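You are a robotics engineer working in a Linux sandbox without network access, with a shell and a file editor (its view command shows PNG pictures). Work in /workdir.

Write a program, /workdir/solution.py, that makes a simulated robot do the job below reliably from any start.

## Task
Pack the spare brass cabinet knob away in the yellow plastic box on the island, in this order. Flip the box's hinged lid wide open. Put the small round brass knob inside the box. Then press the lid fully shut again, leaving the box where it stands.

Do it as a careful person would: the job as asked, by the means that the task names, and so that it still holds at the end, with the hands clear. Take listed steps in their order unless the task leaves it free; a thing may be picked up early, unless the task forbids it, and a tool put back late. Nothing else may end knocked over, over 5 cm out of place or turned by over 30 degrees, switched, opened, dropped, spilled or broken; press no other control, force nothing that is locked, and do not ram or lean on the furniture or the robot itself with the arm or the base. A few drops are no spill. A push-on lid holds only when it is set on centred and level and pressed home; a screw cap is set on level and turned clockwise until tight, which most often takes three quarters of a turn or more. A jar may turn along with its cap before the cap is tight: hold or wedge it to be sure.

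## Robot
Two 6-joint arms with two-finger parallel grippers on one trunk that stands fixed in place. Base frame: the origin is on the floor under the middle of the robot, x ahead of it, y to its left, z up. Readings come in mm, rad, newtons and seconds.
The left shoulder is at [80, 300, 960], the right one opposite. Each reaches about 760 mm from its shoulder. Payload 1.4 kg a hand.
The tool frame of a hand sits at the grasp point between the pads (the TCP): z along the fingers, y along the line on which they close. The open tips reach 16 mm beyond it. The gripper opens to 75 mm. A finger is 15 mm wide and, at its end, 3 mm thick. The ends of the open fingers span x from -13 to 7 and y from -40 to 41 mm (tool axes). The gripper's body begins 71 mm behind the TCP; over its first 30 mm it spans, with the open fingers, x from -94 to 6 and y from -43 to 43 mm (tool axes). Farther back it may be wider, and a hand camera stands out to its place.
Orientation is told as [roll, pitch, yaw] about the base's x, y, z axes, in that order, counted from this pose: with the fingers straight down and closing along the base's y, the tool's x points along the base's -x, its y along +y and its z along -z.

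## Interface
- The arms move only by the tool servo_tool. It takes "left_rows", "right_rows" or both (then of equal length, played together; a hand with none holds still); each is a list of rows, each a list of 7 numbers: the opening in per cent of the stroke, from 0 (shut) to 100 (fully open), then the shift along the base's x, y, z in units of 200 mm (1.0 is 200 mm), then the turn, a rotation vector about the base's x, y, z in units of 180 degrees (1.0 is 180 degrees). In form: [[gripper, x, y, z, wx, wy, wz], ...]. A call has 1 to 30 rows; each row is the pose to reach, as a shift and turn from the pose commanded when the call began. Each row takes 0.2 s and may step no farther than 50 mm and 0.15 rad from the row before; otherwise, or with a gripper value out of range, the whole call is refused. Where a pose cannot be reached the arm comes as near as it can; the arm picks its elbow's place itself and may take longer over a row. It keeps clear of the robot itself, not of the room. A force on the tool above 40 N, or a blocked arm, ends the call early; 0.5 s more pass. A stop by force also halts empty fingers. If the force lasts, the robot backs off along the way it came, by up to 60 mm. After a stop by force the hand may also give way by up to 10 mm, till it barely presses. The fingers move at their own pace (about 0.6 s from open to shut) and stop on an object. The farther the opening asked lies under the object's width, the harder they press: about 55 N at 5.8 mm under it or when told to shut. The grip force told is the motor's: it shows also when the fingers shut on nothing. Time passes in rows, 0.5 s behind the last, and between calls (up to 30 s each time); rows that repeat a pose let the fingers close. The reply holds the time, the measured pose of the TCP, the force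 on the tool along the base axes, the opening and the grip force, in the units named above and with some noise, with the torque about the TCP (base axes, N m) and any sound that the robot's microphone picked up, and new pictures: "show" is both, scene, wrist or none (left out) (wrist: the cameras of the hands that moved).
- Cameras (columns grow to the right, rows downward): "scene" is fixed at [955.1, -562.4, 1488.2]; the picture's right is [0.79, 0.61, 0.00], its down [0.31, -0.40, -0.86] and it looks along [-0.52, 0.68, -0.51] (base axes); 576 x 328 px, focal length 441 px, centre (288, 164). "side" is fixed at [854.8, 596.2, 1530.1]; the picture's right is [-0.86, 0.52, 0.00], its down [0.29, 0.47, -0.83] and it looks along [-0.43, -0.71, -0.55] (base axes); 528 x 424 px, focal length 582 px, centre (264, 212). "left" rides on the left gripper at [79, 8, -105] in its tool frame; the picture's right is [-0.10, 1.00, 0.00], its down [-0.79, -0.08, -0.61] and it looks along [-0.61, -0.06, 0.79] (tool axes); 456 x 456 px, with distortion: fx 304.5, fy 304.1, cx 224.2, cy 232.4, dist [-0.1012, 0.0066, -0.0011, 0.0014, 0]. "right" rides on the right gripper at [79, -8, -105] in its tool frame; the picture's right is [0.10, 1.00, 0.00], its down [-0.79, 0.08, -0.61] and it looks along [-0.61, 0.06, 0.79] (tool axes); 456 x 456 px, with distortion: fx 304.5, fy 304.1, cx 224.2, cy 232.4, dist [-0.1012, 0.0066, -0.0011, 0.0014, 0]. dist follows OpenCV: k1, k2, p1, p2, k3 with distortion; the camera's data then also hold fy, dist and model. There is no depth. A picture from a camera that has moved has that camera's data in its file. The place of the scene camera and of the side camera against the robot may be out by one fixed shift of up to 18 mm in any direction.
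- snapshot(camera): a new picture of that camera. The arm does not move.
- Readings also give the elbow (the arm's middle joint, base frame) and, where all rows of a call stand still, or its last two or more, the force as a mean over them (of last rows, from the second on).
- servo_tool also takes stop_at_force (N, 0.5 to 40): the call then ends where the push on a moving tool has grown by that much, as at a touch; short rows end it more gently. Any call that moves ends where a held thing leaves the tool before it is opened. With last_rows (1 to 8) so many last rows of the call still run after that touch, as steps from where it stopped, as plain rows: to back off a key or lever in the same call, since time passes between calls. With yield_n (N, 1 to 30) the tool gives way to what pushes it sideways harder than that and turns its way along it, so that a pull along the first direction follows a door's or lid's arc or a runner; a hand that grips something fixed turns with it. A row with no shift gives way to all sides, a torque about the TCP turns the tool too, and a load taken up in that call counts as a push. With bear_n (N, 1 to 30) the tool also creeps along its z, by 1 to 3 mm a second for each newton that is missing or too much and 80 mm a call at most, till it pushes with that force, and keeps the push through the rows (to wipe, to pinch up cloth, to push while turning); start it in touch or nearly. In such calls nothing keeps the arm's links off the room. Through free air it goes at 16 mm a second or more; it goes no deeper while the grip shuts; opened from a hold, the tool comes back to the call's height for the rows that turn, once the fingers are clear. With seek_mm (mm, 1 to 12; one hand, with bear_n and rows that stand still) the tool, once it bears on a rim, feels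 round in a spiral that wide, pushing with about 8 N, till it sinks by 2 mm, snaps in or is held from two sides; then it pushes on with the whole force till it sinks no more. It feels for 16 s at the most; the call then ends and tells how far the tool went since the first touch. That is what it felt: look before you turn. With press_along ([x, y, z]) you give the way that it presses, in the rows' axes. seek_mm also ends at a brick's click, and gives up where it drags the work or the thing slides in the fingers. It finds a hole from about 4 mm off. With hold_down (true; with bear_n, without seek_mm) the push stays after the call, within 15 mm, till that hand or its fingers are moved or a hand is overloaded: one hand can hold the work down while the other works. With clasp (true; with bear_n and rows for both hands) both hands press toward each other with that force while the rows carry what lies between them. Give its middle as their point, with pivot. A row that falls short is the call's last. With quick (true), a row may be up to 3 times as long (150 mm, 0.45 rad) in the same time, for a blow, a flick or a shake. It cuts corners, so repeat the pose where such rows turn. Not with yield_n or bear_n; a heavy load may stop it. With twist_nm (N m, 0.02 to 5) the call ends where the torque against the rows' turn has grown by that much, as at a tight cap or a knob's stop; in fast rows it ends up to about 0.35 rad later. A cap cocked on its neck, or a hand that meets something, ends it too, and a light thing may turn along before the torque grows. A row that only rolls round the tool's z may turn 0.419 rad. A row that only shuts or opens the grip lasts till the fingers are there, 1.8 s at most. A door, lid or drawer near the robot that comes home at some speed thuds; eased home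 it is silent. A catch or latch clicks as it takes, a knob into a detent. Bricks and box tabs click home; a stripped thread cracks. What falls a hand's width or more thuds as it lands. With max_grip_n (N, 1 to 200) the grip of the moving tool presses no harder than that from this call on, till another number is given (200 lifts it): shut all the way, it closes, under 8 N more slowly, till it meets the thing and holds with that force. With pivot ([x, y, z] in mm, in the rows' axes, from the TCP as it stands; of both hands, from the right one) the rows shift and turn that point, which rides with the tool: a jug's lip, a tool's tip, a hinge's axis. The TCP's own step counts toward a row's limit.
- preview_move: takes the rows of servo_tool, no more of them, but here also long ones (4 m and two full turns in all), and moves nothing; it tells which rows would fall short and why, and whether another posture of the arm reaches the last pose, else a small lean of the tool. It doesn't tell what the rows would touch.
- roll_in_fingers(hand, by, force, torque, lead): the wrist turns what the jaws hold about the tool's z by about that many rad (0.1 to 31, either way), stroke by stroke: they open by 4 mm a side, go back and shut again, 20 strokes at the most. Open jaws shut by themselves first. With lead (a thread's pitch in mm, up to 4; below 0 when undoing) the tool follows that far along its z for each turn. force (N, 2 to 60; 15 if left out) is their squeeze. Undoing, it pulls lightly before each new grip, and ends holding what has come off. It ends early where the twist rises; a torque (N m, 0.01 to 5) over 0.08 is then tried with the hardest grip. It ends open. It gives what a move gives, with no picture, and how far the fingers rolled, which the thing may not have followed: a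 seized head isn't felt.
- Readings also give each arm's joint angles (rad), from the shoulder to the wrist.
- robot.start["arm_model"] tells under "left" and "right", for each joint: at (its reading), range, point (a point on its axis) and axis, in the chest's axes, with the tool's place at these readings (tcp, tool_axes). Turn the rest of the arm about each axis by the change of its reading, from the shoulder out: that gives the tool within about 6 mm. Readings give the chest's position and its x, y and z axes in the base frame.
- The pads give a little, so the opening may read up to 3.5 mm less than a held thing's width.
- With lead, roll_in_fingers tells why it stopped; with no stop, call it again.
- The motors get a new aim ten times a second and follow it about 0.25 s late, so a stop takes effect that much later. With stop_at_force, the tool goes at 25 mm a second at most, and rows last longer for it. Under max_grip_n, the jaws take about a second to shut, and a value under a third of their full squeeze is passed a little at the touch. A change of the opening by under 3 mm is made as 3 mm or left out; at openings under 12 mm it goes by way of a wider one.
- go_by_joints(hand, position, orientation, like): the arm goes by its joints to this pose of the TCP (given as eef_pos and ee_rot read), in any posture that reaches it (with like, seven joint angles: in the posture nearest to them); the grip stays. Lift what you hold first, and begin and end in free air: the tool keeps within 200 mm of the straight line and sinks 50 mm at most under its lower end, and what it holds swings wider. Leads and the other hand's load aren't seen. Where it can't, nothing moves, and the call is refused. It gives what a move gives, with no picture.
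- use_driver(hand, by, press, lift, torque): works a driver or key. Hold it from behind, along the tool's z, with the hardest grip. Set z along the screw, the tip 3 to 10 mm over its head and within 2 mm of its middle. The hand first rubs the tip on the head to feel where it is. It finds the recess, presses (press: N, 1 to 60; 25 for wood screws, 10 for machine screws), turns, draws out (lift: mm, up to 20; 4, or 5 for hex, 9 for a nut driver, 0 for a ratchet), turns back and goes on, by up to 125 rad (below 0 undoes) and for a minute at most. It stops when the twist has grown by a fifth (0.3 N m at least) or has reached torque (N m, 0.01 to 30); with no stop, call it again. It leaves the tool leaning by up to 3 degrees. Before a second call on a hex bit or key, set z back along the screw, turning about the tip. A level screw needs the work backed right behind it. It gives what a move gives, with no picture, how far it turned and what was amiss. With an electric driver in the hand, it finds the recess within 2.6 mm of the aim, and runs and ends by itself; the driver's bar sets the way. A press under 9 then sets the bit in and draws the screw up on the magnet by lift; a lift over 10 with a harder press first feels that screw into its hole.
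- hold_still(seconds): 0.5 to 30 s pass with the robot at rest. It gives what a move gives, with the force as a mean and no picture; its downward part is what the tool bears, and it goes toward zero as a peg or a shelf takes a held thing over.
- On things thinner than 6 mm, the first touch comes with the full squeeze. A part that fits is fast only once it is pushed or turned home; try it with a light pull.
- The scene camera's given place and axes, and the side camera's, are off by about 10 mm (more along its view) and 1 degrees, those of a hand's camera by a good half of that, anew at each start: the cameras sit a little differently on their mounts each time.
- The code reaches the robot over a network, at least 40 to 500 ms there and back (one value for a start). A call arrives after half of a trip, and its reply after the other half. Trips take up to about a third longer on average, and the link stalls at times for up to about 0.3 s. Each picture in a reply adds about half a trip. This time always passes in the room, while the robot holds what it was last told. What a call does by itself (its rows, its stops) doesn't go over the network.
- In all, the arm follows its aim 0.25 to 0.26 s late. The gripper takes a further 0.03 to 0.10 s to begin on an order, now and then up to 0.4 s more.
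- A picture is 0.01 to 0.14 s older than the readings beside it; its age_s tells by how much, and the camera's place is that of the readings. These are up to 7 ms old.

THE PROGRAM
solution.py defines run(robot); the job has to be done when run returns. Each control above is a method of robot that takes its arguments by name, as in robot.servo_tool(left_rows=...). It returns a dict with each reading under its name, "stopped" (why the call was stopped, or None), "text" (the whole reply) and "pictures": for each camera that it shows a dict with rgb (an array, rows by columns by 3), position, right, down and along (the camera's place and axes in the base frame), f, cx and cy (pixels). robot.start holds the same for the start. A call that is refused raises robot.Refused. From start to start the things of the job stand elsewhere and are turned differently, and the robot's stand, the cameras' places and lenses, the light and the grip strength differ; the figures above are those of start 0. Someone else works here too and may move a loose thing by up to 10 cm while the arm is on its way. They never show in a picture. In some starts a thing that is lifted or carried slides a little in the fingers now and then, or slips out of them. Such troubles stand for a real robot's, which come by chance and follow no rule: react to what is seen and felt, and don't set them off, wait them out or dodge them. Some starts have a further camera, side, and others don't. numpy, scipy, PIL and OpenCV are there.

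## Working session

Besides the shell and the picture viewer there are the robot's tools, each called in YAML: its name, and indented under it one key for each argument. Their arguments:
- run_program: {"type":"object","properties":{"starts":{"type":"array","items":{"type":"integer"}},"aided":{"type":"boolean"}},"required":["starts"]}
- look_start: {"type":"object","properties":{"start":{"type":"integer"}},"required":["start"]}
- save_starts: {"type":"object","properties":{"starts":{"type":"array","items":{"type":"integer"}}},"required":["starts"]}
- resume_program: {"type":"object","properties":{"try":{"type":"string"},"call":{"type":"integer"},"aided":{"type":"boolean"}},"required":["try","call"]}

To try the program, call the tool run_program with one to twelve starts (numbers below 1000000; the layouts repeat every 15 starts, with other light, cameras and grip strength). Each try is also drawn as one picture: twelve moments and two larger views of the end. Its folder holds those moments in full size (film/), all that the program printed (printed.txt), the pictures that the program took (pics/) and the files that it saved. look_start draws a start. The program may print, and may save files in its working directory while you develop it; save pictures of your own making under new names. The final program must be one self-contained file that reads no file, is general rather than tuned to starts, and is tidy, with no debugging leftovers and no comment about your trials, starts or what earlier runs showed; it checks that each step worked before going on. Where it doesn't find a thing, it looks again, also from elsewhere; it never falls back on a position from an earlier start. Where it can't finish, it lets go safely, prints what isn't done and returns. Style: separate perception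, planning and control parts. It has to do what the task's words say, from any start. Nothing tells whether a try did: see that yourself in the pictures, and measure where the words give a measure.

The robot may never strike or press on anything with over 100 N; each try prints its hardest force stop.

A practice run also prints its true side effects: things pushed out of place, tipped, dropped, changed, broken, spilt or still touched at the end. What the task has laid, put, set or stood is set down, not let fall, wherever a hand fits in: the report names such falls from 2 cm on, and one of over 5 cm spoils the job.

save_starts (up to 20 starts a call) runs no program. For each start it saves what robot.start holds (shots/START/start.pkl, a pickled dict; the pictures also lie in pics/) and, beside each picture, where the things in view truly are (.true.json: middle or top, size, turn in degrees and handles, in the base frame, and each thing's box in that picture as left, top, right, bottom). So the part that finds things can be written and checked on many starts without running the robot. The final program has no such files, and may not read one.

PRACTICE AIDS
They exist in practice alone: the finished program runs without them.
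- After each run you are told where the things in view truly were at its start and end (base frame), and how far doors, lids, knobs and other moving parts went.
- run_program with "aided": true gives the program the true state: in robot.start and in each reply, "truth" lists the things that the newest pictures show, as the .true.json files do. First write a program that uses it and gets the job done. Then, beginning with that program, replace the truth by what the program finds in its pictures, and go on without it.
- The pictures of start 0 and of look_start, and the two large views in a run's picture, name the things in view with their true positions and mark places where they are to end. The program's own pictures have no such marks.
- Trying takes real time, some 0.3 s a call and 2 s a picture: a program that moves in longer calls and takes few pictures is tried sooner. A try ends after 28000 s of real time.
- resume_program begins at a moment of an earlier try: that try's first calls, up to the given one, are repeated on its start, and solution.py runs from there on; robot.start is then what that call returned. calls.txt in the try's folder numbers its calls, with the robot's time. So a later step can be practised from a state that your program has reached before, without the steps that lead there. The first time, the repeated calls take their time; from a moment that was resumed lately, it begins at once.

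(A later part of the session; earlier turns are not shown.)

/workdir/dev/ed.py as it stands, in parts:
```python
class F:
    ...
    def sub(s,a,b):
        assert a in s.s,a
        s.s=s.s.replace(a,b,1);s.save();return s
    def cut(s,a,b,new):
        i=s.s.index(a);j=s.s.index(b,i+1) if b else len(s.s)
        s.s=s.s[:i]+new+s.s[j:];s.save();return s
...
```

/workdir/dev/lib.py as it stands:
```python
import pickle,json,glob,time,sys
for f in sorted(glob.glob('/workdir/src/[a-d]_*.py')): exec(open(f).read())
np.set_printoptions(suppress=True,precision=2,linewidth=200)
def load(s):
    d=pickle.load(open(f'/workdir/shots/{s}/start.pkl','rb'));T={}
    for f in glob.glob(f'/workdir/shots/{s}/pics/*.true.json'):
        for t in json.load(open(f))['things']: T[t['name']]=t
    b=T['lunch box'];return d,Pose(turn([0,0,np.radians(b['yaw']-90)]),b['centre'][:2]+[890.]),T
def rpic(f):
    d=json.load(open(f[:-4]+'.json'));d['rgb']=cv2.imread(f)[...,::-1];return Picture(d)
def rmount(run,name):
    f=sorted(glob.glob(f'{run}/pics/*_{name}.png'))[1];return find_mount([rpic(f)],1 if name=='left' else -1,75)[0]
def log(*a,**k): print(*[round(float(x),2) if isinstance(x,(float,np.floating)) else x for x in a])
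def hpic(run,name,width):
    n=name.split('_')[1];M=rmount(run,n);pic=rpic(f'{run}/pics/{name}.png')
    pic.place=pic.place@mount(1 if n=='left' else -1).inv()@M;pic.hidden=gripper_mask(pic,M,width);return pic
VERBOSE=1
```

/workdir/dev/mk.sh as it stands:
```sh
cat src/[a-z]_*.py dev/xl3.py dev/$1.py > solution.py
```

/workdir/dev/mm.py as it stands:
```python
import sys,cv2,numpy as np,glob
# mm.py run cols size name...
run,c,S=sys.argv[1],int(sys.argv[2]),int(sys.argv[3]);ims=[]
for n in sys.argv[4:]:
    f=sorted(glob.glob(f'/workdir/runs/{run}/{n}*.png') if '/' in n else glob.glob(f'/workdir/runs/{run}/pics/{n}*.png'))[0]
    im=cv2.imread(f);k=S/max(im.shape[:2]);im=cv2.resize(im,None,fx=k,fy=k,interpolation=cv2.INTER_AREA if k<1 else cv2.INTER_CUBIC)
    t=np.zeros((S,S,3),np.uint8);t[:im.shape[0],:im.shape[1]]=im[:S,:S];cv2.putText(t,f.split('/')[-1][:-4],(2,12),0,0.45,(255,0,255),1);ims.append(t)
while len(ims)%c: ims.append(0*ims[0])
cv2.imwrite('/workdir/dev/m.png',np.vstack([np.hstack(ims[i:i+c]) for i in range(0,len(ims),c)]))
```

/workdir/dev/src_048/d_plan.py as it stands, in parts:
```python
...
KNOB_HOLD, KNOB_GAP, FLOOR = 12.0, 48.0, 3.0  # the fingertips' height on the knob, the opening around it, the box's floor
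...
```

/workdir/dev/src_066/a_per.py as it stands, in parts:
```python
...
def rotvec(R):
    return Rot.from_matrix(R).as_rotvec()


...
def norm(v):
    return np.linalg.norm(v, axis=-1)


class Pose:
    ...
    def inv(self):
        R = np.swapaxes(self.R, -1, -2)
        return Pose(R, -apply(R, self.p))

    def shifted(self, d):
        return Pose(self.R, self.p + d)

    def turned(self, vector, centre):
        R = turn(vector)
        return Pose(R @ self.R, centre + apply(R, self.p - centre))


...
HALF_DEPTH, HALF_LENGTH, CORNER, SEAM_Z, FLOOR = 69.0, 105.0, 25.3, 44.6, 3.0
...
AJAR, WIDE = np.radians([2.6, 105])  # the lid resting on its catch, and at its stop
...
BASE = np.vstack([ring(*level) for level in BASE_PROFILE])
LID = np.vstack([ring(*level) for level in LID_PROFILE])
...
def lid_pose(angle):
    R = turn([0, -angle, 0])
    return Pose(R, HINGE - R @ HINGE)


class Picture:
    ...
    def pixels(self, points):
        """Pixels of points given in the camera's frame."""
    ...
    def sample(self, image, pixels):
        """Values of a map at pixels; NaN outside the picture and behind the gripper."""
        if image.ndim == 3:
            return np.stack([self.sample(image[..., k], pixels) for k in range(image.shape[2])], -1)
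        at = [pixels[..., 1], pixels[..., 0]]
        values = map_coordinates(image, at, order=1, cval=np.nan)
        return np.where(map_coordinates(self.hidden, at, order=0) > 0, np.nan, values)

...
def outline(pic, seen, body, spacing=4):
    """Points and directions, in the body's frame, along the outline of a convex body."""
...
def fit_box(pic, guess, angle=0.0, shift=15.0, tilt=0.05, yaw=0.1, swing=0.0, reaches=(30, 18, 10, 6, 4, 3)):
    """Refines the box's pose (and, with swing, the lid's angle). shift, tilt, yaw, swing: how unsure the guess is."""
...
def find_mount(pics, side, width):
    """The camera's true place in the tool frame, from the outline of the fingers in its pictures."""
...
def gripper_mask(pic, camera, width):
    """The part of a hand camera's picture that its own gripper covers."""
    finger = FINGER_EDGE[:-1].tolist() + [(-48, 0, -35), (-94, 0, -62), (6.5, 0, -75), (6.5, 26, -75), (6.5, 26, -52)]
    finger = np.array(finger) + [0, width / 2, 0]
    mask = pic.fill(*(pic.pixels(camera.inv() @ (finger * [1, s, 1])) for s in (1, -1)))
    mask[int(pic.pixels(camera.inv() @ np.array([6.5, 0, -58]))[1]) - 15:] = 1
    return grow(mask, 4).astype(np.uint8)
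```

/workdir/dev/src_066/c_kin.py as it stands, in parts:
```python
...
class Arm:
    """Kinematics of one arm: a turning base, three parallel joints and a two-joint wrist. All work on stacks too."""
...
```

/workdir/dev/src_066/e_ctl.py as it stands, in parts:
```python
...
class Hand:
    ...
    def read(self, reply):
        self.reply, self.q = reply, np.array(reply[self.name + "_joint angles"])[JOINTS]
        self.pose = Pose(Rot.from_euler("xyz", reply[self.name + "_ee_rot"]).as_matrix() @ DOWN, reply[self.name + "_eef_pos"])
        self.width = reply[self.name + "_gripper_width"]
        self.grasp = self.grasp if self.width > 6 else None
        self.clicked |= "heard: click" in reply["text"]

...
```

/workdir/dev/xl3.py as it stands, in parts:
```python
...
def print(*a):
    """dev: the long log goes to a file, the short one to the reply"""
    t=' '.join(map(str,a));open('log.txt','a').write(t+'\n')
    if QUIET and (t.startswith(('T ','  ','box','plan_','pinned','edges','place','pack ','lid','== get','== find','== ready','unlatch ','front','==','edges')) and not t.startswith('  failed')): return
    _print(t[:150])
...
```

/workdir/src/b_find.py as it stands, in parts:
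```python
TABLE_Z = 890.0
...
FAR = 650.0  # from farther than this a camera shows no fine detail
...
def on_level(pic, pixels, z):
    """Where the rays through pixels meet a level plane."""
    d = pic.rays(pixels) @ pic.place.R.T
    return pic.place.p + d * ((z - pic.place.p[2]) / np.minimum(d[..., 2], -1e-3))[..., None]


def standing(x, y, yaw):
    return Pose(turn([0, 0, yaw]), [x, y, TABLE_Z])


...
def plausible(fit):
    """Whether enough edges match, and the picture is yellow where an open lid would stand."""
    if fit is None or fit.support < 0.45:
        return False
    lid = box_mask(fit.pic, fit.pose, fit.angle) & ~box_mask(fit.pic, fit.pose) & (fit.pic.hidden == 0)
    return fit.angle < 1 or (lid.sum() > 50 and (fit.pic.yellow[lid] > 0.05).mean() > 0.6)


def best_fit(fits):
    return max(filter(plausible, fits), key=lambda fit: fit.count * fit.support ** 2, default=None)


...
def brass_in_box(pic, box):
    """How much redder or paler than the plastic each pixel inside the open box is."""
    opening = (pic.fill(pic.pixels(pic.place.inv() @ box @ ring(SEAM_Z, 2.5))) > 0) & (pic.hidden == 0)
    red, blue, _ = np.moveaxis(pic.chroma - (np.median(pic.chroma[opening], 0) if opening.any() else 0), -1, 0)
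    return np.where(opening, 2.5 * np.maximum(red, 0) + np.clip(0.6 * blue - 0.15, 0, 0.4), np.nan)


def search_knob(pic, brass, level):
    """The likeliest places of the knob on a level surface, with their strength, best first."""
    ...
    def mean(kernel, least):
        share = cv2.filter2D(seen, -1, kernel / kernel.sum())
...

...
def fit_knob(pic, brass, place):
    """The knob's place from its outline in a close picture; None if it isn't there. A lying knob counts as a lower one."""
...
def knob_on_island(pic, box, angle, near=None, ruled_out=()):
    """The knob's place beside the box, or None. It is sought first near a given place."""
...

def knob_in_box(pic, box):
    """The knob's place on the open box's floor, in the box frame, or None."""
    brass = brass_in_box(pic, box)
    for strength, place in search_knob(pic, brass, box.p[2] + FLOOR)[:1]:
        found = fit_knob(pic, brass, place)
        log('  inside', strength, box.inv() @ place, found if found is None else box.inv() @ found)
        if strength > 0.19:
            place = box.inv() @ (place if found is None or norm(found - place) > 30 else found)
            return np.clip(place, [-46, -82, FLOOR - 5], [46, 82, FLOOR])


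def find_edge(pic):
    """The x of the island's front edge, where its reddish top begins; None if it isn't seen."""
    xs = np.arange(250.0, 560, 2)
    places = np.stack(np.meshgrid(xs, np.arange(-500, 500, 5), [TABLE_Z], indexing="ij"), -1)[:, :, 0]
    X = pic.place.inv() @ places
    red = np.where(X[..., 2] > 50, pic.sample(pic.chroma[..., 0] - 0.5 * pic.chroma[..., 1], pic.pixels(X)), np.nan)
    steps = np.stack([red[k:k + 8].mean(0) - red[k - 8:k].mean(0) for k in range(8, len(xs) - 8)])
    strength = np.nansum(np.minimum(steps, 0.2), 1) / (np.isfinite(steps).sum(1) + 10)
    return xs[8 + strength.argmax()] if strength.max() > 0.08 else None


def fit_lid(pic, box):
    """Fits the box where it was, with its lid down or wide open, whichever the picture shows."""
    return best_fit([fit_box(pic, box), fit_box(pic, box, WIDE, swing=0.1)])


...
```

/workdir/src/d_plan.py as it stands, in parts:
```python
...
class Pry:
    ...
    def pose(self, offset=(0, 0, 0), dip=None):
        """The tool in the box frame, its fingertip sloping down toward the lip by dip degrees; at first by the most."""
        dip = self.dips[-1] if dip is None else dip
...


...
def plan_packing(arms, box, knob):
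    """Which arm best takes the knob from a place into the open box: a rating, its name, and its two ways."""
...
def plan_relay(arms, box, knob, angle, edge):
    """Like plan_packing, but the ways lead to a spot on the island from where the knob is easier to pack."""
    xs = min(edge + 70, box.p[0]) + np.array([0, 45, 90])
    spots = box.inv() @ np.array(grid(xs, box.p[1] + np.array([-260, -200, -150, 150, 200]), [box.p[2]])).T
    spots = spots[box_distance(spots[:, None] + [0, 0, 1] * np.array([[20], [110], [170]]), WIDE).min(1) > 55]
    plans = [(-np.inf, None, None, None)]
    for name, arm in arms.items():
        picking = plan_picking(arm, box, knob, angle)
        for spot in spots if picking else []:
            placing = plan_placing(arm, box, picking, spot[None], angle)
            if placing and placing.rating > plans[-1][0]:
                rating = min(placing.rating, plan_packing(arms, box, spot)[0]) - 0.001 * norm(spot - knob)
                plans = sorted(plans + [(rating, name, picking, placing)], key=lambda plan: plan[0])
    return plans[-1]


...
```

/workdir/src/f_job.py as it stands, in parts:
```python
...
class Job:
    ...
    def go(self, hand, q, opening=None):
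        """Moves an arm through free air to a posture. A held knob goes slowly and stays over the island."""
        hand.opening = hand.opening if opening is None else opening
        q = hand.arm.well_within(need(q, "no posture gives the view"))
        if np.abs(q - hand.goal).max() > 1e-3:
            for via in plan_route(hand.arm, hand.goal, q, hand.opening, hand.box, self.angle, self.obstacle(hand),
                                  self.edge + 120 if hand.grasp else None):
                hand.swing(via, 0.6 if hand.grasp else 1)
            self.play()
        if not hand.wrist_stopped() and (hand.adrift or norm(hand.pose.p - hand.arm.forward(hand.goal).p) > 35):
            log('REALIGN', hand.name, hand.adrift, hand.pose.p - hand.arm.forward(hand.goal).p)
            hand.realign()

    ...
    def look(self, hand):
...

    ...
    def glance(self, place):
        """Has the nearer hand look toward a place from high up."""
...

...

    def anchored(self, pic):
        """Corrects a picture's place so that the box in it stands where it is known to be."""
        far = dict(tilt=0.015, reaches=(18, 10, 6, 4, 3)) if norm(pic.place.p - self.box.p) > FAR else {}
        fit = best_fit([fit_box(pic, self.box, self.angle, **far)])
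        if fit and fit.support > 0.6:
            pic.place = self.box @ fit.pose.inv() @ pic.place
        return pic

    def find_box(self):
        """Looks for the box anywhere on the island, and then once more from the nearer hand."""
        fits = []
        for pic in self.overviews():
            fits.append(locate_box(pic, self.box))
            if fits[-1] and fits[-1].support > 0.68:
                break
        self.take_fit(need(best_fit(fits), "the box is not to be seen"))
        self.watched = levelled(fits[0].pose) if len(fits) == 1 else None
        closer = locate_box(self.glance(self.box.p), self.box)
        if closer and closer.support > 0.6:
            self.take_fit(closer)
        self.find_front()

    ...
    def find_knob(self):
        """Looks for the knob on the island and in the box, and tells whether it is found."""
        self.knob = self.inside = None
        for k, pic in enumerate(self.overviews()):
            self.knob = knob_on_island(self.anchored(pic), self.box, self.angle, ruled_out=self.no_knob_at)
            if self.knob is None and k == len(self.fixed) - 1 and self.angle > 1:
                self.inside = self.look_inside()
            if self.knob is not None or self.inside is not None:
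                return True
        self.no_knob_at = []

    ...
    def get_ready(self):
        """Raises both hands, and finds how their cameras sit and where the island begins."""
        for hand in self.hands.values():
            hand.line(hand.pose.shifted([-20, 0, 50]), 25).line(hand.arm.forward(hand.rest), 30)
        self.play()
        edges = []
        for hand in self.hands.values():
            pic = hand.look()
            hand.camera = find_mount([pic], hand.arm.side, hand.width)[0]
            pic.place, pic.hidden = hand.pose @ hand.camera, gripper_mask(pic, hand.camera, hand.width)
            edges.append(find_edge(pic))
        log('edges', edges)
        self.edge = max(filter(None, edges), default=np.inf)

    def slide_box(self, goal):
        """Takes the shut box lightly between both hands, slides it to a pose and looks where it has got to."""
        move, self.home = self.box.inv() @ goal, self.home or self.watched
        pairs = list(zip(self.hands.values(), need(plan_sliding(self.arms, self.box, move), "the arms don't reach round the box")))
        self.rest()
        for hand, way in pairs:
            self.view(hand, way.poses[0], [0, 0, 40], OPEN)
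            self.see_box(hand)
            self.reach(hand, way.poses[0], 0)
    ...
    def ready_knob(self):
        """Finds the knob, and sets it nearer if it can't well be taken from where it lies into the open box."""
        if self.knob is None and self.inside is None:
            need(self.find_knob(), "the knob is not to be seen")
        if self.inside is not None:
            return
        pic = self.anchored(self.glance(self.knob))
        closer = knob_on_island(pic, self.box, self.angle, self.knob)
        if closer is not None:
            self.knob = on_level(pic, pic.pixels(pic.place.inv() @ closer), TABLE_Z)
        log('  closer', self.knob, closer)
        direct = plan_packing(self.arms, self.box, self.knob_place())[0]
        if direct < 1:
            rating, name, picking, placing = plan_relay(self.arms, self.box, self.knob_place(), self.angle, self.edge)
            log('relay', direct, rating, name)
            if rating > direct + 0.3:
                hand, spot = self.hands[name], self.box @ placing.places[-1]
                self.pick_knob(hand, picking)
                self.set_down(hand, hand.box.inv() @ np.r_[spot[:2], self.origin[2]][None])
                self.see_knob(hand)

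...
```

```bash
cd /workdir && cat > dev/s26.py <<'E'
exec(open('/workdir/dev/lib.py').read())
VERBOSE=0
import os
E={0:450,7:450,13:450,5:400,9:400,14:400}
seen=set();D=[]
for run in sorted(glob.glob('runs/0[5-7]*'))[::-1]:
    s=int(run.split('start')[1])
    if s in seen or not os.path.exists(run+'/pics/002_left.png') or not os.path.exists(run+'/pics/003_right.png'): continue
    if not os.path.exists(run+'/log.txt') or not open(run+'/log.txt').read().startswith('edges'): continue
    seen.add(s)
    D.append((s,E.get(s%15,350),[hpic(run,n,75) for n in ('002_left','003_right')]))
pickle.dump(D,open('dev/edges.pkl','wb'));print(len(D))
xs=np.arange(280.,560,10)
for s,e,pics in D[:40:5]:
    for pic in pics[:1]:
        places=np.stack(np.meshgrid(xs,np.arange(-500,500,5),[TABLE_Z],indexing='ij'),-1)[:,:,0]
        X=pic.place.inv()@places
        red=np.where(X[...,2]>50,pic.sample(pic.chroma[...,0],pic.pixels(X)),np.nan)
        print(s,e,(100*np.nanmedian(red,1)).round().astype(int))
E
python3 dev/s26.py 2>&1 | tail -12
cat > dev/s27.py <<'E'
exec(open('/workdir/dev/lib.py').read())
VERBOSE=0
run='runs/071_start43'
d,b,T=load(13)
import re
for f in sorted(glob.glob(run+'/pics/*_right.png')):
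    j=json.load(open(f[:-4]+'.json'))
    if j['position'][2]>1160 and j['position'][1]>-330:
        pic=hpic(run,f.split('/')[-1][:-4],75)
        for ang in (0,WIDE):
            far=dict(tilt=0.015,reaches=(18,10,6,4,3)) if norm(pic.place.p-b.p)>FAR else {}
            fit=fit_box(pic,b,ang,**far)
            if fit: print(f[-13:],round(ang,1),round(fit.support,2),fit.count,(fit.pose.p-b.p),np.degrees(rotvec(fit.pose.R@b.R.T)),round(norm(pic.place.p-b.p)))
E
python3 dev/s27.py
```

```text
40
57 350 [ 4  5  5  6  8  8 20 18 18 19 18 19 19 21 21 19 19 21 20 20 20 19 19 18 19 19 18 22]
37 450 [-2  0  1  3  5  6 10 11  9  9 10  9 16 18 15 14 17 17 18 16 18 18 20 20 17 19 17 17]
5 400 [ 2  3  4  6 10 10 12 11 12 20 24 17 21 21 20 18 19 20 21 21 19 20 21 21 22 20 19 20]
13 450 [ 3  5  6  6  7  8 15 16 16 16 17 18 18 24 25 21 20 22 22 21 21 22 22 23 24 22 24 24]
50 400 [ 0  1  4  7 11 11 12 10 14 18 21 15 18 17 17 16 17 18 18 18 17 19 18 19 18 17 17 17]
38 350 [ 2  1  1  2  3  5 16 15 14 15 13 14 15 16 16 15 15 16 16 17 16 15 16 14 15 16 15 17]
23 350 [ 5  6  7  7 12 13 24 22 24 24 22 22 23 24 25 24 23 25 23 25 25 23 23 22 24 24 24 25]
20 400 [ 2  6  7  9  9 10 13 13 13 19 25 19 22 21 21 20 21 21 22 21 21 22 23 22 22 21 20 21]
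011_right.png 0 0.68 43 [10.85  3.17 14.02] [ 0.19 -1.44  0.2 ] 578
011_right.png 1.8 0.23 20 [10.79  5.59  9.53] [-0.78  0.59  3.29] 578
067_right.png 0 0.32 19 [ 7.96  0.47 13.84] [-0.88  0.03  1.85] 579
067_right.png 1.8 0.46 42 [ 7.06 -1.46 15.96] [-0.63 -0.53  0.37] 579
084_right.png 0 0.73 45 [10.2  -0.79 16.12] [ 0.13 -1.45  0.02] 579
084_right.png 1.8 0.21 19 [ 8.43 -0.07 13.77] [-0.74  0.07  2.06] 579
151_right.png 0 0.3 17 [ 9.6  -0.98 15.23] [-0.71  0.15  2.14] 581
151_right.png 1.8 0.52 49 [12.39 -2.21 15.4 ] [-1.07 -0.68 -1.06] 581
166_right.png 0 0.72 44 [ 9.98 -2.25 18.07] [ 0.31 -1.38  0.1 ] 580
166_right.png 1.8 0.22 19 [ 9.26 -1.29 14.4 ] [-1.07  0.    2.  ] 580
216_right.png 0 0.2 12 [ 0.62 12.01  8.78] [-0.86  0.17  0.07] 580
216_right.png 1.8 0.64 56 [ 25.47 -16.48  20.83] [ 0.22 -0.52 -1.74] 580
```

```bash
cd /workdir && cat > dev/s28.py <<'E'
exec(open('/workdir/dev/lib.py').read())
D=pickle.load(open('dev/edges.pkl','rb'))
import warnings;warnings.simplefilter('ignore')
def steps(pic,z,xs):
    places=np.stack(np.meshgrid(xs,np.arange(-500,500,5),[z],indexing='ij'),-1)[:,:,0]
    X=pic.place.inv()@places
    c=np.where(X[...,2:]>50,pic.sample(pic.chroma,pic.pixels(X)),np.nan)
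    d=np.stack([c[k:k+6].mean(0)-c[k-6:k].mean(0) for k in range(6,len(xs)-6)])
    return np.nansum(d,1)/(np.isfinite(d).sum(1)+10)
xs=np.arange(280.,540,2)
for s,e,pics in D:
    out=[]
    for pic in pics:
        S=steps(pic,TABLE_Z,xs)
        out.append(xs[6+S[:,1].argmax()]-e); out.append(round(S[:,1].max(),2))
    S=sum(steps(pic,TABLE_Z,xs) for pic in pics)
    print(s,e,*[float(o) for o in out],'|',xs[6+S[:,1].argmax()]-e, xs[6+(S[:,1]+0.5*S[:,2]).argmax()]-e)
E
python3 dev/s28.py
```

```text
57 350 0.0 0.08 20.0 0.06 | 20.0 4.0
56 350 0.0 0.07 4.0 0.06 | 2.0 0.0
55 350 -42.0 0.04 -8.0 0.08 | -4.0 -14.0
45 450 8.0 0.05 14.0 0.09 | 12.0 -40.0
43 450 -18.0 0.06 8.0 0.08 | 6.0 6.0
37 450 -6.0 0.06 -10.0 0.03 | -6.0 -6.0
34 350 -8.0 0.08 -10.0 0.08 | -10.0 -24.0
30 450 -8.0 0.06 16.0 0.1 | 14.0 -38.0
9 400 16.0 0.05 -14.0 0.05 | 14.0 -18.0
7 450 -8.0 0.07 -12.0 0.04 | -8.0 -8.0
5 400 -12.0 0.06 -16.0 0.05 | -14.0 -34.0
3 350 -4.0 0.06 -10.0 0.09 | -6.0 -10.0
27 350 0.0 0.08 20.0 0.04 | 20.0 2.0
10 350 0.0 0.06 -8.0 0.08 | -4.0 -18.0
14 400 -62.0 0.01 -14.0 0.07 | 76.0 -44.0
13 450 -18.0 0.06 6.0 0.08 | 4.0 -46.0
12 350 0.0 0.08 18.0 0.05 | 18.0 2.0
1 350 -6.0 0.06 -6.0 0.06 | -6.0 -20.0
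4 350 -6.0 0.05 -10.0 0.06 | -8.0 -18.0
52 450 -8.0 0.05 -10.0 0.03 | -8.0 -8.0
50 400 -12.0 0.07 -16.0 0.07 | -14.0 -14.0
49 350 -6.0 0.1 -10.0 0.07 | -10.0 -24.0
47 350 12.0 0.08 -2.0 0.07 | 12.0 -2.0
46 350 -8.0 0.06 -4.0 0.08 | -6.0 -18.0
41 350 0.0 0.07 2.0 0.08 | 2.0 -12.0
38 350 0.0 0.08 -6.0 0.06 | 0.0 -6.0
18 350 -6.0 0.07 -8.0 0.08 | -8.0 -6.0
42 350 0.0 0.08 18.0 0.07 | 18.0 0.0
33 350 -2.0 0.08 -10.0 0.07 | -6.0 -18.0
26 350 2.0 0.06 2.0 0.08 | 2.0 -14.0
23 350 2.0 0.06 -6.0 0.06 | -2.0 -14.0
21 350 4.0 0.11 8.0 0.06 | 6.0 0.0
19 350 -8.0 0.07 -10.0 0.08 | -10.0 -10.0
16 350 -10.0 0.08 -6.0 0.09 | -8.0 -22.0
28 450 -20.0 0.06 10.0 0.08 | 10.0 -38.0
20 400 -10.0 0.08 -16.0 0.06 | -12.0 -12.0
32 350 14.0 0.08 -4.0 0.07 | 14.0 -2.0
29 400 -56.0 0.01 -12.0 0.06 | 80.0 -44.0
24 400 12.0 0.06 -12.0 0.05 | 12.0 -18.0
25 350 0.0 0.06 -8.0 0.07 | -2.0 -14.0
```

```bash
cd /workdir && cp -r src dev/src_071 && python3 - <<'E'
exec(open('dev/ed.py').read())
b=F('b_find.py')
b.cut('def find_edge(pic):','def fit_lid(','''def find_edge(pics):
    """The x of the island's edge, where its top begins behind the yellower front face; infinite if it isn't seen."""
    xs, found = np.arange(280.0, 540, 2), [(0.03, np.inf)]
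    for pic in pics:
        X = pic.place.inv() @ np.stack(np.meshgrid(xs, np.arange(-500, 500, 5), [TABLE_Z], indexing="ij"), -1)[:, :, 0]
        blue = np.where(X[..., 2] > 50, pic.sample(pic.chroma[..., 1], pic.pixels(X)), np.nan)
        steps = np.stack([blue[k:k + 6].mean(0) - blue[k - 6:k].mean(0) for k in range(6, len(xs) - 6)])
        found += zip(np.nansum(steps, 1) / (np.isfinite(steps).sum(1) + 10), xs[6:])
    return max(found)[1]


''')
b.cut('def knob_in_box(pic, box):','def find_edge(','''def knob_in_box(pic, box):
    """The knob's place on the open box's floor, in the box frame, or None."""
    brass = brass_in_box(pic, box)
    for strength, place in search_knob(pic, brass, box.p[2] + FLOOR):
        log('  inside', strength, box.inv() @ place)
        if strength > 0.19 and (np.abs(box.inv() @ place)[:2] < [HALF_DEPTH, HALF_LENGTH]).all():
            found = fit_knob(pic, brass, place)
            place = box.inv() @ (place if found is None or norm(found - place) > 30 else found)
            return np.clip(place, [-46, -82, FLOOR - 5], [46, 82, FLOOR])


''')
j=F('f_job.py')
j.cut('        edges = []\n','    def slide_box','''        pics = [hand.look() for hand in self.hands.values()]
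        for hand, pic in zip(self.hands.values(), pics):
            hand.camera = find_mount([pic], hand.arm.side, hand.width)[0]
            pic.place, pic.hidden = hand.pose @ hand.camera, gripper_mask(pic, hand.camera, hand.width)
        self.edge = find_edge(pics)
        log('edges', self.edge)

''')
j.sub('self.edge + 120 if hand.grasp','self.edge + 95 if hand.grasp')
j.cut('    def anchored(self, pic):','    def find_box','''    def anchor(self, pic):
        """Corrects a picture's place so that the box in it stands where it is known to be; tells whether that worked."""
        far = dict(tilt=0.015, reaches=(18, 10, 6, 4, 3)) if norm(pic.place.p - self.box.p) > FAR else {}
        fit = best_fit([fit_box(pic, self.box, self.angle, **far)])
        if fit and fit.support > 0.6:
            pic.place = self.box @ fit.pose.inv() @ pic.place
            return True

''')
j.sub('''            self.knob = knob_on_island(self.anchored(pic), self.box''','''            self.anchor(pic)
            self.knob = knob_on_island(pic, self.box''')
j.cut('        pic = self.anchored(self.glance(self.knob))','        direct = plan_packing','''        pic = self.glance(self.knob)
        anchored, seen = self.anchor(pic), knob_on_island(pic, self.box, self.angle, self.knob)
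        if seen is not None:
            seen = on_level(pic, pic.pixels(pic.place.inv() @ seen), TABLE_Z)
            self.knob = seen if anchored or norm(seen - self.knob) > 50 else self.knob
        log('  closer', self.knob, seen, anchored)
''')
p=F('d_plan.py')
p.sub('xs = min(edge + 70, box.p[0]) + np.array([0, 45, 90])','xs = min(edge + 85, box.p[0]) + np.array([0, 35, 70])')
E
cat > dev/s29.py <<'E'
exec(open('/workdir/dev/lib.py').read())
VERBOSE=0
D=pickle.load(open('dev/edges.pkl','rb'))
print([int(find_edge(p)-e) for s,e,p in D])
for s in (0,7,13):
    d,b,T=load(s);arms={n:Arm(d,n) for n in ('left','right')}
    k=np.r_[T['brass cabinet knob']['centre'][:2],890]
    for e in (435,450,465):
        r=plan_relay(arms,b,b.inv()@k,0,e);dr=plan_packing(arms,b,b.inv()@k)
        sp=b@r[3].places[-1] if r[1] else None
        print(s,e,'direct %.2f'%dr[0],dr[1],'relay %.2f'%r[0],r[1],sp,plan_packing(arms,b,b.inv()@sp)[:2] if r[1] else '')
    if dr[1]: print(dr[2].note[:70],'|',dr[3].note[:70],dr[3].places[-1])
E
python3 dev/s29.py; grep -h "  inside" runs/0[5-7]*/log.txt | awk '{print $2}' | sort -n | tr '\n' ' '
```

```text
[0, 0, -8, 14, 8, -6, -8, 16, 16, -8, -12, -10, 0, -8, -14, 6, 0, -6, -10, -8, -12, -6, 12, -4, 2, 0, -8, 0, -2, 2, -6, 4, -10, -6, 10, -10, 14, -12, 12, -8]
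0 435 direct 0.19 right relay 1.61 right [ 520. -120.  890.] (np.float64(1.7806348936157677), 'left')
0 450 direct 0.19 right relay 1.56 right [ 605. -180.  890.] (np.float64(1.684841555360161), 'right')
0 465 direct 0.19 right relay 1.61 right [ 620. -180.  890.] (np.float64(1.72297195805155), 'right')
r 1.19 room 0.25 spare 16 clear 9 low 5 tilt 56 z [-0.03 -0.83 -0.56]  | r 1.79 room 0.48 spare 34 clear 22 low 13 tilt 53 z [-0.03 -0.8  -0.6  [ 0. 28.  3.]
7 435 direct 0.74 right relay 1.66 right [520. -62. 890.] (np.float64(1.9193398003386513), 'left')
7 450 direct 0.74 right relay 1.62 right [535. -62. 890.] (np.float64(1.8819983600624988), 'left')
7 465 direct 0.74 right relay 1.58 right [550.   -62.   890.14] (np.float64(1.8427876096865394), 'left')
r 3.14 room 0.22 spare 43 clear 246 low 83 tilt 20 z [-0.34 -0.02 -0.9 | r 0.74 room 0.28 spare 18 clear 16 low 12 tilt 53 z [-0.01 -0.8  -0.6  [ 0.   28.    7.71]
13 435 direct 1.11 right relay 1.78 right [520. -68. 890.] (np.float64(1.9097424742524534), 'left')
13 450 direct 1.11 right relay 1.72 right [535. -68. 890.] (np.float64(1.8427876096865394), 'left')
13 465 direct 1.11 right relay 1.75 right [ 620. -118.  890.] (np.float64(1.7922865447812377), 'right')
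r 2.11 room 0.50 spare 36 clear 11 low 6 tilt 56 z [-0.28 -0.78 -0.56] | r 1.80 room 0.49 spare 35 clear 18 low 14 tilt 53 z [-0.26 -0.75 -0.6  [ 0. 28.  3.]
0.1 0.11 0.11 0.11 0.11 0.12 0.12 0.12 0.12 0.12 0.12 0.15 0.17 0.19 0.19 0.21 0.22 0.24 0.25 0.25 0.25 0.26 0.26 0.26 0.27 0.27 0.27 0.27 0.28 0.28 0.29 0.29 0.29 0.3 0.3 0.3 0.3 0.3 0.3 0.31 0.31 0.31 0.31 0.31 0.32 0.34 0.34 0.34 0.34 0.36 
```

```bash
cd /workdir && sh dev/mk.sh full && python3 -c "import solution"
```

```text
(no output)
```

run_program:
  starts: [37,43,60,61,62,63,64,65,66,67]
  aided: true

```text
start 37: the program ran to its end; ended at 268 s after 129 calls; force stops 0; side effects: none; picture: runs/072_start37/film.png
truly, at the start (base frame, mm): lunch box lid middle [620.0, 90.0, 957.0], turned to -0.0 degrees (shut 0.0, open 105.0); brass cabinet knob middle [512.0, -326.0, 903.0], turned -98.0 degrees; lunch box middle [622.0, 88.0, 911.0], turned -129.0 degrees; shelf edge with loose banding middle [810.0, 250.0, 899.0], turned 90.0 degrees
truly, at the end (base frame, mm): lunch box lid middle [624.0, 87.0, 957.0], turned to -0.0 degrees (shut 0.0, open 105.0); brass cabinet knob middle [629.0, 84.0, 907.0], turned -33.0 degrees; lunch box middle [626.0, 85.0, 912.0], turned -128.0 degrees
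truly, parts that move: lunch box lid turns from 0 (shut) to 105 (open) degrees: -0 at the start, -0 to 105 on the way, -0 at the end
relay 0.86 1.62 right
pried 19 3.79  |box -1,1,1 0d lid 2.4
Done: the knob is in the box and the lid is latched.

start 43: the program ran to its end; ended at 235 s after 94 calls; force stops 0; side effects: none; picture: runs/072_start43/film.png
truly, at the start (base frame, mm): lunch box lid middle [589.0, 83.0, 957.0], turned to -0.0 degrees (shut 0.0, open 105.0); brass cabinet knob middle [652.0, -89.0, 903.0], turned -84.0 degrees; lunch box middle [591.0, 82.0, 911.0], turned -117.0 degrees; shelf edge with loose banding middle [810.0, 350.0, 899.0], turned 90.0 degrees; undrilled drawer front middle [840.0, -320.0, 899.0], turned 88.0 degrees
truly, at the end (base frame, mm): lunch box lid middle [591.0, 83.0, 957.0], turned to -0.0 degrees (shut 0.0, open 105.0); brass cabinet knob middle [582.0, 53.0, 907.0], turned -93.0 degrees; lunch box middle [594.0, 82.0, 912.0], turned -117.0 degrees
truly, parts that move: lunch box lid turns from 0 (shut) to 105 (open) degrees: -0 at the start, -0 to 105 on the way, -0 at the end
pried 19 3.32  |box 0,0,1 0d lid 2.4
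Done: the knob is in the box and the lid is latched.

start 60: the program ran to its end; ended at 334 s after 168 calls; force stops 0; side effects: none; picture: runs/072_start60/film.png
truly, at the start (base frame, mm): lunch box lid middle [599.0, 82.0, 957.0], turned to -0.0 degrees (shut 0.0, open 105.0); brass cabinet knob middle [683.0, -89.0, 903.0], turned 7.0 degrees; lunch box middle [601.0, 80.0, 911.0], turned -143.0 degrees; shelf edge with loose banding middle [810.0, 350.0, 899.0], turned 90.0 degrees; undrilled drawer front middle [840.0, -320.0, 899.0], turned 88.0 degrees
truly, at the end (base frame, mm): lunch box lid middle [591.0, 85.0, 957.0], turned to -0.0 degrees (shut 0.0, open 105.0); brass cabinet knob middle [574.0, 62.0, 907.0], turned 74.0 degrees; lunch box middle [592.0, 83.0, 912.0], turned -138.0 degrees
truly, parts that move: lunch box lid turns from 0 (shut) to 105 (open) degrees: -0 at the start, -0 to 105 on the way, -0 at the end
relay -inf 1.53 right
pried 19 0.32  |box -10,4,1 5d lid -0.0
pried 22 3.9  |box -10,4,1 5d lid 2.5
Done: the knob is in the box and the lid is latched.

start 61: the program ran to its end; ended at 241 s after 103 calls; force stops 0; side effects: none; picture: runs/072_start61/film.png
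truly, at the start (base frame, mm): lunch box lid middle [487.0, 127.0, 957.0], turned to -0.0 degrees (shut 0.0, open 105.0); brass cabinet knob middle [563.0, -275.0, 903.0], turned 121.0 degrees; lunch box middle [489.0, 128.0, 911.0], turned -68.0 degrees; shelf edge with loose banding middle [710.0, 350.0, 899.0], turned 90.0 degrees; undrilled drawer front middle [740.0, -320.0, 899.0], turned 88.0 degrees
truly, at the end (base frame, mm): lunch box lid middle [485.0, 127.0, 957.0], turned to -0.0 degrees (shut 0.0, open 105.0); brass cabinet knob middle [503.0, 105.0, 907.0], turned 147.0 degrees; lunch box middle [488.0, 128.0, 912.0], turned -69.0 degrees; shelf edge with loose banding middle [710.0, 350.0, 899.0], turned 90.0 degrees; undrilled drawer front middle [740.0, -320.0, 899.0], turned 88.0 degrees
truly, parts that move: lunch box lid turns from 0 (shut) to 105 (open) degrees: -0 at the start, -0 to 105 on the way, -0 at the end
pried 19 2.24  |box -3,-1,1 0d lid 2.4
Done: the knob is in the box and the lid is latched.

start 62: the program ran to its end; ended at 252 s after 112 calls; force stops 0; side effects: none; picture: runs/072_start62/film.png
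truly, at the start (base frame, mm): lunch box lid middle [510.0, 93.0, 957.0], turned to -0.0 degrees (shut 0.0, open 105.0); brass cabinet knob middle [580.0, -242.0, 903.0], turned 169.0 degrees; lunch box middle [510.0, 90.0, 911.0], turned -178.0 degrees; shelf edge with loose banding middle [710.0, 250.0, 899.0], turned 90.0 degrees; undrilled drawer front middle [740.0, -420.0, 899.0], turned 88.0 degrees
truly, at the end (base frame, mm): lunch box lid middle [511.0, 86.0, 957.0], turned to -0.0 degrees (shut 0.0, open 105.0); brass cabinet knob middle [517.0, 79.0, 907.0], turned -180.0 degrees; lunch box middle [511.0, 83.0, 912.0], turned -179.0 degrees; shelf edge with loose banding middle [710.0, 250.0, 899.0], turned 90.0 degrees; undrilled drawer front middle [740.0, -420.0, 899.0], turned 88.0 degrees
truly, parts that move: lunch box lid turns from 0 (shut) to 105 (open) degrees: -0 at the start, -0 to 105 on the way, -0 at the end
pried 19 4.11  |box 1,0,1 -1d lid 2.5
Done: the knob is in the box and the lid is latched.

start 63: the program ran to its end; ended at 223 s after 112 calls; force stops 0; side effects: none; picture: runs/072_start63/film.png
truly, at the start (base frame, mm): lunch box lid middle [493.0, 148.0, 957.0], turned to -0.0 degrees (shut 0.0, open 105.0); brass cabinet knob middle [545.0, -100.0, 903.0], turned 18.0 degrees; lunch box middle [493.0, 145.0, 911.0], turned 173.0 degrees; shelf edge with loose banding middle [710.0, 350.0, 899.0], turned 90.0 degrees; undrilled drawer front middle [740.0, -320.0, 899.0], turned 88.0 degrees
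truly, at the end (base frame, mm): lunch box lid middle [492.0, 145.0, 957.0], turned to -0.0 degrees (shut 0.0, open 105.0); brass cabinet knob middle [491.0, 148.0, 907.0], turned -42.0 degrees; lunch box middle [492.0, 143.0, 912.0], turned 173.0 degrees; shelf edge with loose banding middle [710.0, 350.0, 899.0], turned 90.0 degrees; undrilled drawer front middle [740.0, -320.0, 899.0], turned 88.0 degrees
truly, parts that move: lunch box lid turns from 0 (shut) to 105 (open) degrees: -0 at the start, -0 to 105 on the way, -0 at the end
pried 19 4.0  |box 0,3,1 0d lid 2.4
Done: the knob is in the box and the lid is latched.

start 64: the program ran to its end; ended at 227 s after 107 calls; force stops 0; side effects: none; picture: runs/072_start64/film.png
truly, at the start (base frame, mm): lunch box lid middle [440.0, -27.0, 957.0], turned to -0.0 degrees (shut 0.0, open 105.0); brass cabinet knob middle [570.0, -206.0, 903.0], turned 2.0 degrees; lunch box middle [440.0, -30.0, 911.0], turned 170.0 degrees; shelf edge with loose banding middle [710.0, 350.0, 899.0], turned 90.0 degrees; undrilled drawer front middle [740.0, -320.0, 899.0], turned 88.0 degrees
truly, at the end (base frame, mm): lunch box lid middle [435.0, -26.0, 957.0], turned to -0.0 degrees (shut 0.0, open 105.0); brass cabinet knob middle [429.0, -35.0, 907.0], turned -54.0 degrees; lunch box middle [435.0, -29.0, 912.0], turned 170.0 degrees; shelf edge with loose banding middle [710.0, 350.0, 899.0], turned 90.0 degrees; undrilled drawer front middle [740.0, -320.0, 899.0], turned 88.0 degrees
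truly, parts that move: lunch box lid turns from 0 (shut) to 105 (open) degrees: -0 at the start, -0 to 105 on the way, -0 at the end; right pull hole mark slides from 0 (shut) to 18 (open) mm: 0 at the start, 0 to 0 on the way, 0 at the end
pried 19 4.17  |box -5,7,1 0d lid 2.3
Done: the knob is in the box and the lid is latched.

start 65: the program ran to its end; ended at 362 s after 153 calls; force stops 0; side effects: knob was dropped, not set down; brass cabinet knob was let fall 5 cm into its place; picture: runs/072_start65/film.png
truly, at the start (base frame, mm): lunch box lid middle [535.0, 6.0, 957.0], turned to -0.0 degrees (shut 0.0, open 105.0); brass cabinet knob middle [534.0, -195.0, 903.0], turned -131.0 degrees; lunch box middle [536.0, 8.0, 911.0], turned -32.0 degrees
truly, at the end (base frame, mm): lunch box lid middle [600.0, 102.0, 1000.0], turned to 105.0 degrees (shut 0.0, open 105.0); brass cabinet knob middle [462.0, -76.0, 903.0], turned 101.0 degrees; lunch box middle [535.0, 12.0, 912.0], turned -36.0 degrees; shelf edge with loose banding middle [760.0, 350.0, 899.0], turned 90.0 degrees
truly, parts that move: lunch box lid turns from 0 (shut) to 105 (open) degrees: -0 at the start, -0 to 105 on the way, 105 at the end
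pried 19 2.25  |box -5,-1,1 -3d lid 2.4
pack_knob: stopped in row 9 (right hand): the held thing left the tool; the commanded pose is now the measured one
  failed  |box -1,4,1 -4d lid 105.0
REALIGN right True [-1.8 -2.2 -0.6]
REALIGN left True [1.8 0.2 2. ]
pack_knob: the box is not where it was
  failed  |box -1,4,1 -4d lid 105.0
pack_knob: the box is not where it was
  failed  |box -1,4,1 -4d lid 105.0
pack_knob: the box is not where it was
  failed  |box -1,4,1 -4d lid 105.0
pack_knob: the box is not where it was
  failed  |box -1,4,1 -4d lid 105.0
pack_knob: the box is not where it was
  failed  |box -1,4,1 -4d lid 105.0
pack_knob: the box is not where it was
  failed  |box -1,4,1 -4d lid 105.0
pack_knob: the box is not where it was
  failed  |box -1,4,1 -4d lid 105.0
Not done: putting the knob in, shutting the lid, leaving the box in its place

start 66: the program ran to its end; ended at 270 s after 133 calls; force stops 1, the hardest at 40 N; side effects: none; picture: runs/072_start66/film.png
truly, at the start (base frame, mm): lunch box lid middle [514.0, 68.0, 957.0], turned to -0.0 degrees (shut 0.0, open 105.0); brass cabinet knob middle [486.0, -128.0, 903.0], turned 54.0 degrees; lunch box middle [515.0, 65.0, 911.0], turned -163.0 degrees; shelf edge with loose banding middle [710.0, 300.0, 899.0], turned 90.0 degrees; undrilled drawer front middle [740.0, -370.0, 899.0], turned 88.0 degrees
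truly, at the end (base frame, mm): lunch box lid middle [513.0, 65.0, 957.0], turned to -0.0 degrees (shut 0.0, open 105.0); brass cabinet knob middle [505.0, 58.0, 907.0], turned -19.0 degrees; lunch box middle [514.0, 63.0, 912.0], turned -162.0 degrees; shelf edge with loose banding middle [710.0, 300.0, 899.0], turned 90.0 degrees; undrilled drawer front middle [740.0, -370.0, 899.0], turned 88.0 degrees
truly, parts that move: lunch box lid turns from 0 (shut) to 105 (open) degrees: -0 at the start, -0 to 105 on the way, -0 at the end
pried 19 4.27  |box -1,2,1 1d lid 2.6
pack_knob: the knob is not where it was
  failed  |box 0,-2,1 1d lid 105.0
shut_lid: stopped in row 9 (left hand): the force on the tool passed its limit at 40 N (the readings are from after the stop); the commanded pose is n
  failed  |box -1,-2,1 1d lid -0.0 heard: click
REALIGN left True [-8.5  2.7 -7.4]
REALIGN right True [ 0.1  0.6 -1.7]
Done: the knob is in the box and the lid is latched.

start 67: the program ran to its end; ended at 296 s after 147 calls; force stops 0; side effects: none; picture: runs/072_start67/film.png
truly, at the start (base frame, mm): lunch box lid middle [620.0, 90.0, 957.0], turned to -0.0 degrees (shut 0.0, open 105.0); brass cabinet knob middle [512.0, -326.0, 903.0], turned -98.0 degrees; lunch box middle [622.0, 88.0, 911.0], turned -129.0 degrees; shelf edge with loose banding middle [810.0, 250.0, 899.0], turned 90.0 degrees
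truly, at the end (base frame, mm): lunch box lid middle [622.0, 89.0, 957.0], turned to -0.0 degrees (shut 0.0, open 105.0); brass cabinet knob middle [616.0, 91.0, 907.0], turned -60.0 degrees; lunch box middle [624.0, 88.0, 912.0], turned -128.0 degrees
truly, parts that move: lunch box lid turns from 0 (shut) to 105 (open) degrees: -0 at the start, -0 to 105 on the way, -0 at the end
relay 0.89 1.62 right
pried 19 3.87  |box 0,1,1 0d lid 2.4
Done: the knob is in the box and the lid is latched.
```

```bash
cd /workdir && cut -c1-170 runs/072_start65/log.txt | sed -n 18,52p; ls runs/072_start65/pics/*.png | xargs -n1 basename | tr '\n' ' ' | sed 's/.png//g'; grep -n "knob" runs/072_start65/trace.txt | cut -c1-220; sed -n '70,84p' runs/072_start65/calls.txt
```

```text
  lifted  |box -3,1,1 -4d lid 8.7
  swung  |box -1,4,1 -4d lid 105.0
lid 104.76 0.11  |box -1,4,1 -4d lid 105.0
== open_lid 129.2
  closer [ 545.5 -201.4  890. ] [ 545.5 -201.4  890. ] True
pack right r 3.10 room 0.37 spare 38 clear 74 low 78 tilt 26 z [-0.
  at knob [-3.7 -0.4 18.9]  |box -1,4,1 -4d lid 105.0
  at knob [-3.   0.3  0.2]  |box -1,4,1 -4d lid 105.0
  at knob [ 0.6 -0.9 -0.1]  |box -1,4,1 -4d lid 105.0
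  grip 16.3  |box -1,4,1 -4d lid 105.0
place r 1.70 room 0.54 spare 40 clear 21 low 43 tilt 41 z [-0.
pack_knob: stopped in row 9 (right hand): the held thing left the tool; the commanded pose is now the measured one
  failed  |box -1,4,1 -4d lid 105.0
REALIGN right True [-1.8 -2.2 -0.6]
REALIGN left True [1.8 0.2 2. ]
box [-5.3 -2.7] 0.27 0.85 99 2.0 1.83
box [ -2.8 -10.5] -2.59 0.87 97 2.0 1.83
  peaks [(0.39, array([458., -88., 890.])), (0.07, array([774., 198., 890.]))]
  closer [454.2 -83.3 890. ] [454.2 -83.3 890. ] True
pack left r 2.91 room 0.49 spare 35 clear 20 low 36 tilt 44 z [-0.
pack_knob: the box is not where it was
  failed  |box -1,4,1 -4d lid 105.0
box [-4.8 -3.2] 0.15 0.84 98 2.0 1.83
  closer [456.3 -79.9 890. ] [456.3 -79.9 890. ] True
pack left r 2.92 room 0.50 spare 35 clear 20 low 36 tilt 44 z [-0.
pack_knob: the box is not where it was
  failed  |box -1,4,1 -4d lid 105.0
box [-5.4 -3. ] 0.24 0.84 99 2.0 1.83
box [ -3.2 -10.2] -2.55 0.88 97 2.0 1.83
  closer [454.2 -82.9 890. ] [454.2 -82.9 890. ] True
pack left r 2.92 room 0.49 spare 35 clear 20 low 36 tilt 44 z [-0.
pack_knob: the box is not where it was
  failed  |box -1,4,1 -4d lid 105.0
box [-4.8 -3.2] 0.16 0.85 98 2.0 1.83
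  closer [455.3 -79.4 890. ] [455.3 -79.4 890. ] True
000_left 000_right 000_scene 000_side 002_left 003_right 004_scene 006_left 012_right 016_scene 018_right 022_left 033_right 035_right 037_right 045_right 051_right 058_right 062_right 069_right 072_right 074_right 077_right 079_right 081_right 083_right 086_right 097_scene 099_left 101_scene 103_right 107_left 110_scene 112_left 115_right 119_left 123_scene 125_left 128_right 132_left 135_scene 137_left 140_right 144_left 147_scene 149_left 152_right 156_left 159_scene 161_left 164_right 168_left 171_scene 173_left 176_right 180_left 1:2.2 l n8 cmd-pose [1.3 1.1 2.2] goal-pose [0.3 1.  2.3] qc-q [ -7   9 -17  11  -5   6] F [-4.8 -2.1 -4. ] q [-0.2, -0.02, 1.64, 1.26, 1.57, 0.01]  |box 0,0,0 0d knob 534,-195,903 t0 lid -0.0
48:157.7 r n6 cmd-pose [ 1.2  0.  -1.3] goal-pose [0.6 1.3 0.9] qc-q [ -1   9 -12   4  -2   0] F [-6.4 -1.4 -3.6] q [0.22, 0.64, 1.0, 1.12, 1.68, 0.27]  |box -1,4,1 -4d knob 533,-196,962 t1 lid 105.0
49:161.6 r n17 cmd-pose [-11.8  53.7 -14.2] goal-pose [ -9.2  50.7 -17. ] qc-q [  87   -7   98 -159  -61 -105] F [-0.2  0.8 -1.1] q [0.47, 0.69, 0.95, 0.91, 1.52, -0.03]  |box -1,4,1 -4d knob 462,-76,903 t0 lid 105.0
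70 161.6 s servo_tool
71 163.9 s servo_tool
72 167.6 s servo_tool
73 168.5 s go_by_joints
74 169.7 s servo_tool
75 170.6 s go_by_joints
76 170.8 s snapshot
77 174.3 s servo_tool
78 174.5 s snapshot
79 178.1 s servo_tool
80 178.3 s snapshot
81 181.6 s servo_tool
82 181.8 s snapshot
83 188.1 s servo_tool
84 191.3 s servo_tool
```

View /workdir/runs/072_start65/film.png

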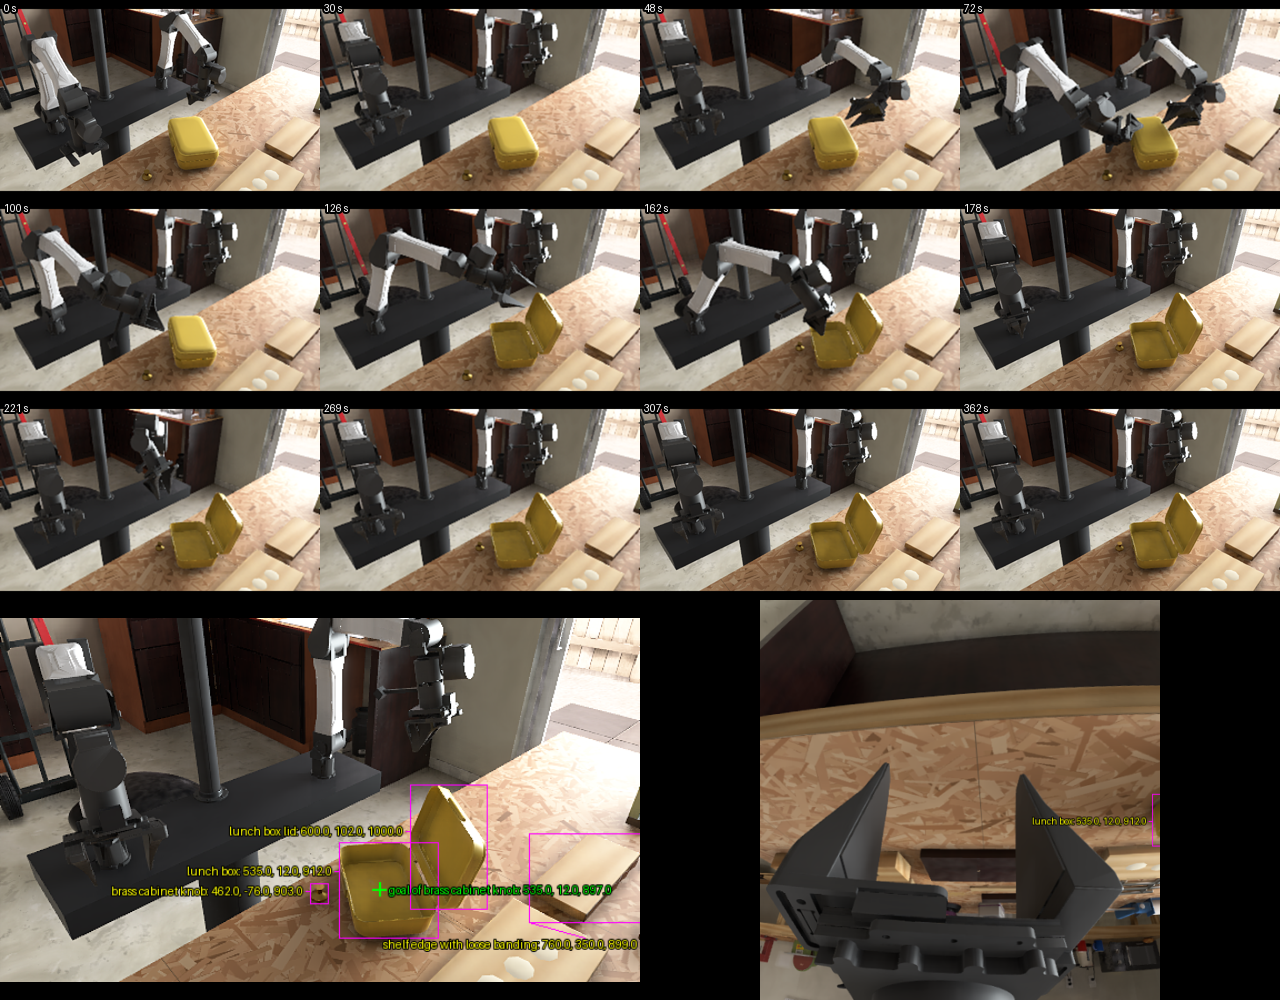

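```bash
cd /workdir && python3 dev/mm.py 072_start65 4 380 107_left 119_left 112_left 103_right; cat > dev/s30.py <<'E'
exec(open('/workdir/dev/lib.py').read())
run='runs/072_start65'
b=standing(535,12,np.radians(-36-90))
pic=hpic(run,'107_left',48)
print(pic.place.p)
for g in (b,b.shifted([-3,-10,0]).turned([0,0,-0.045],b.p)):
    fit=fit_box(pic,g,WIDE)
    print(fit.support,fit.count,fit.pose.p-b.p,np.degrees(rotvec(fit.pose.R@b.R.T)),plausible(fit))
im=pic.rgb[...,::-1].copy()
for q,c in ((b,(255,0,0)),(fit.pose,(0,0,255))):
    seen=pic.place.inv()@q
    for P in (BASE,lid_pose(WIDE)@LID):
        for p in pic.pixels(seen@outline(pic,seen,P)[0]): cv2.circle(im,tuple(int(v) for v in p),1,c,-1)
m=cv2.imread('dev/m.png');m[:,760:1140]=cv2.resize(im,(380,380));cv2.imwrite('dev/m.png',m)
E
python3 dev/s30.py
```

```text
[ 310.63  102.72 1095.61]
0.7824074074074074 169 [-3.04 -4.52 -1.28] [ 0.35  0.54 -2.16] False
0.7824074074074074 169 [-3.03 -4.53 -1.3 ] [ 0.34  0.54 -2.17] False
```

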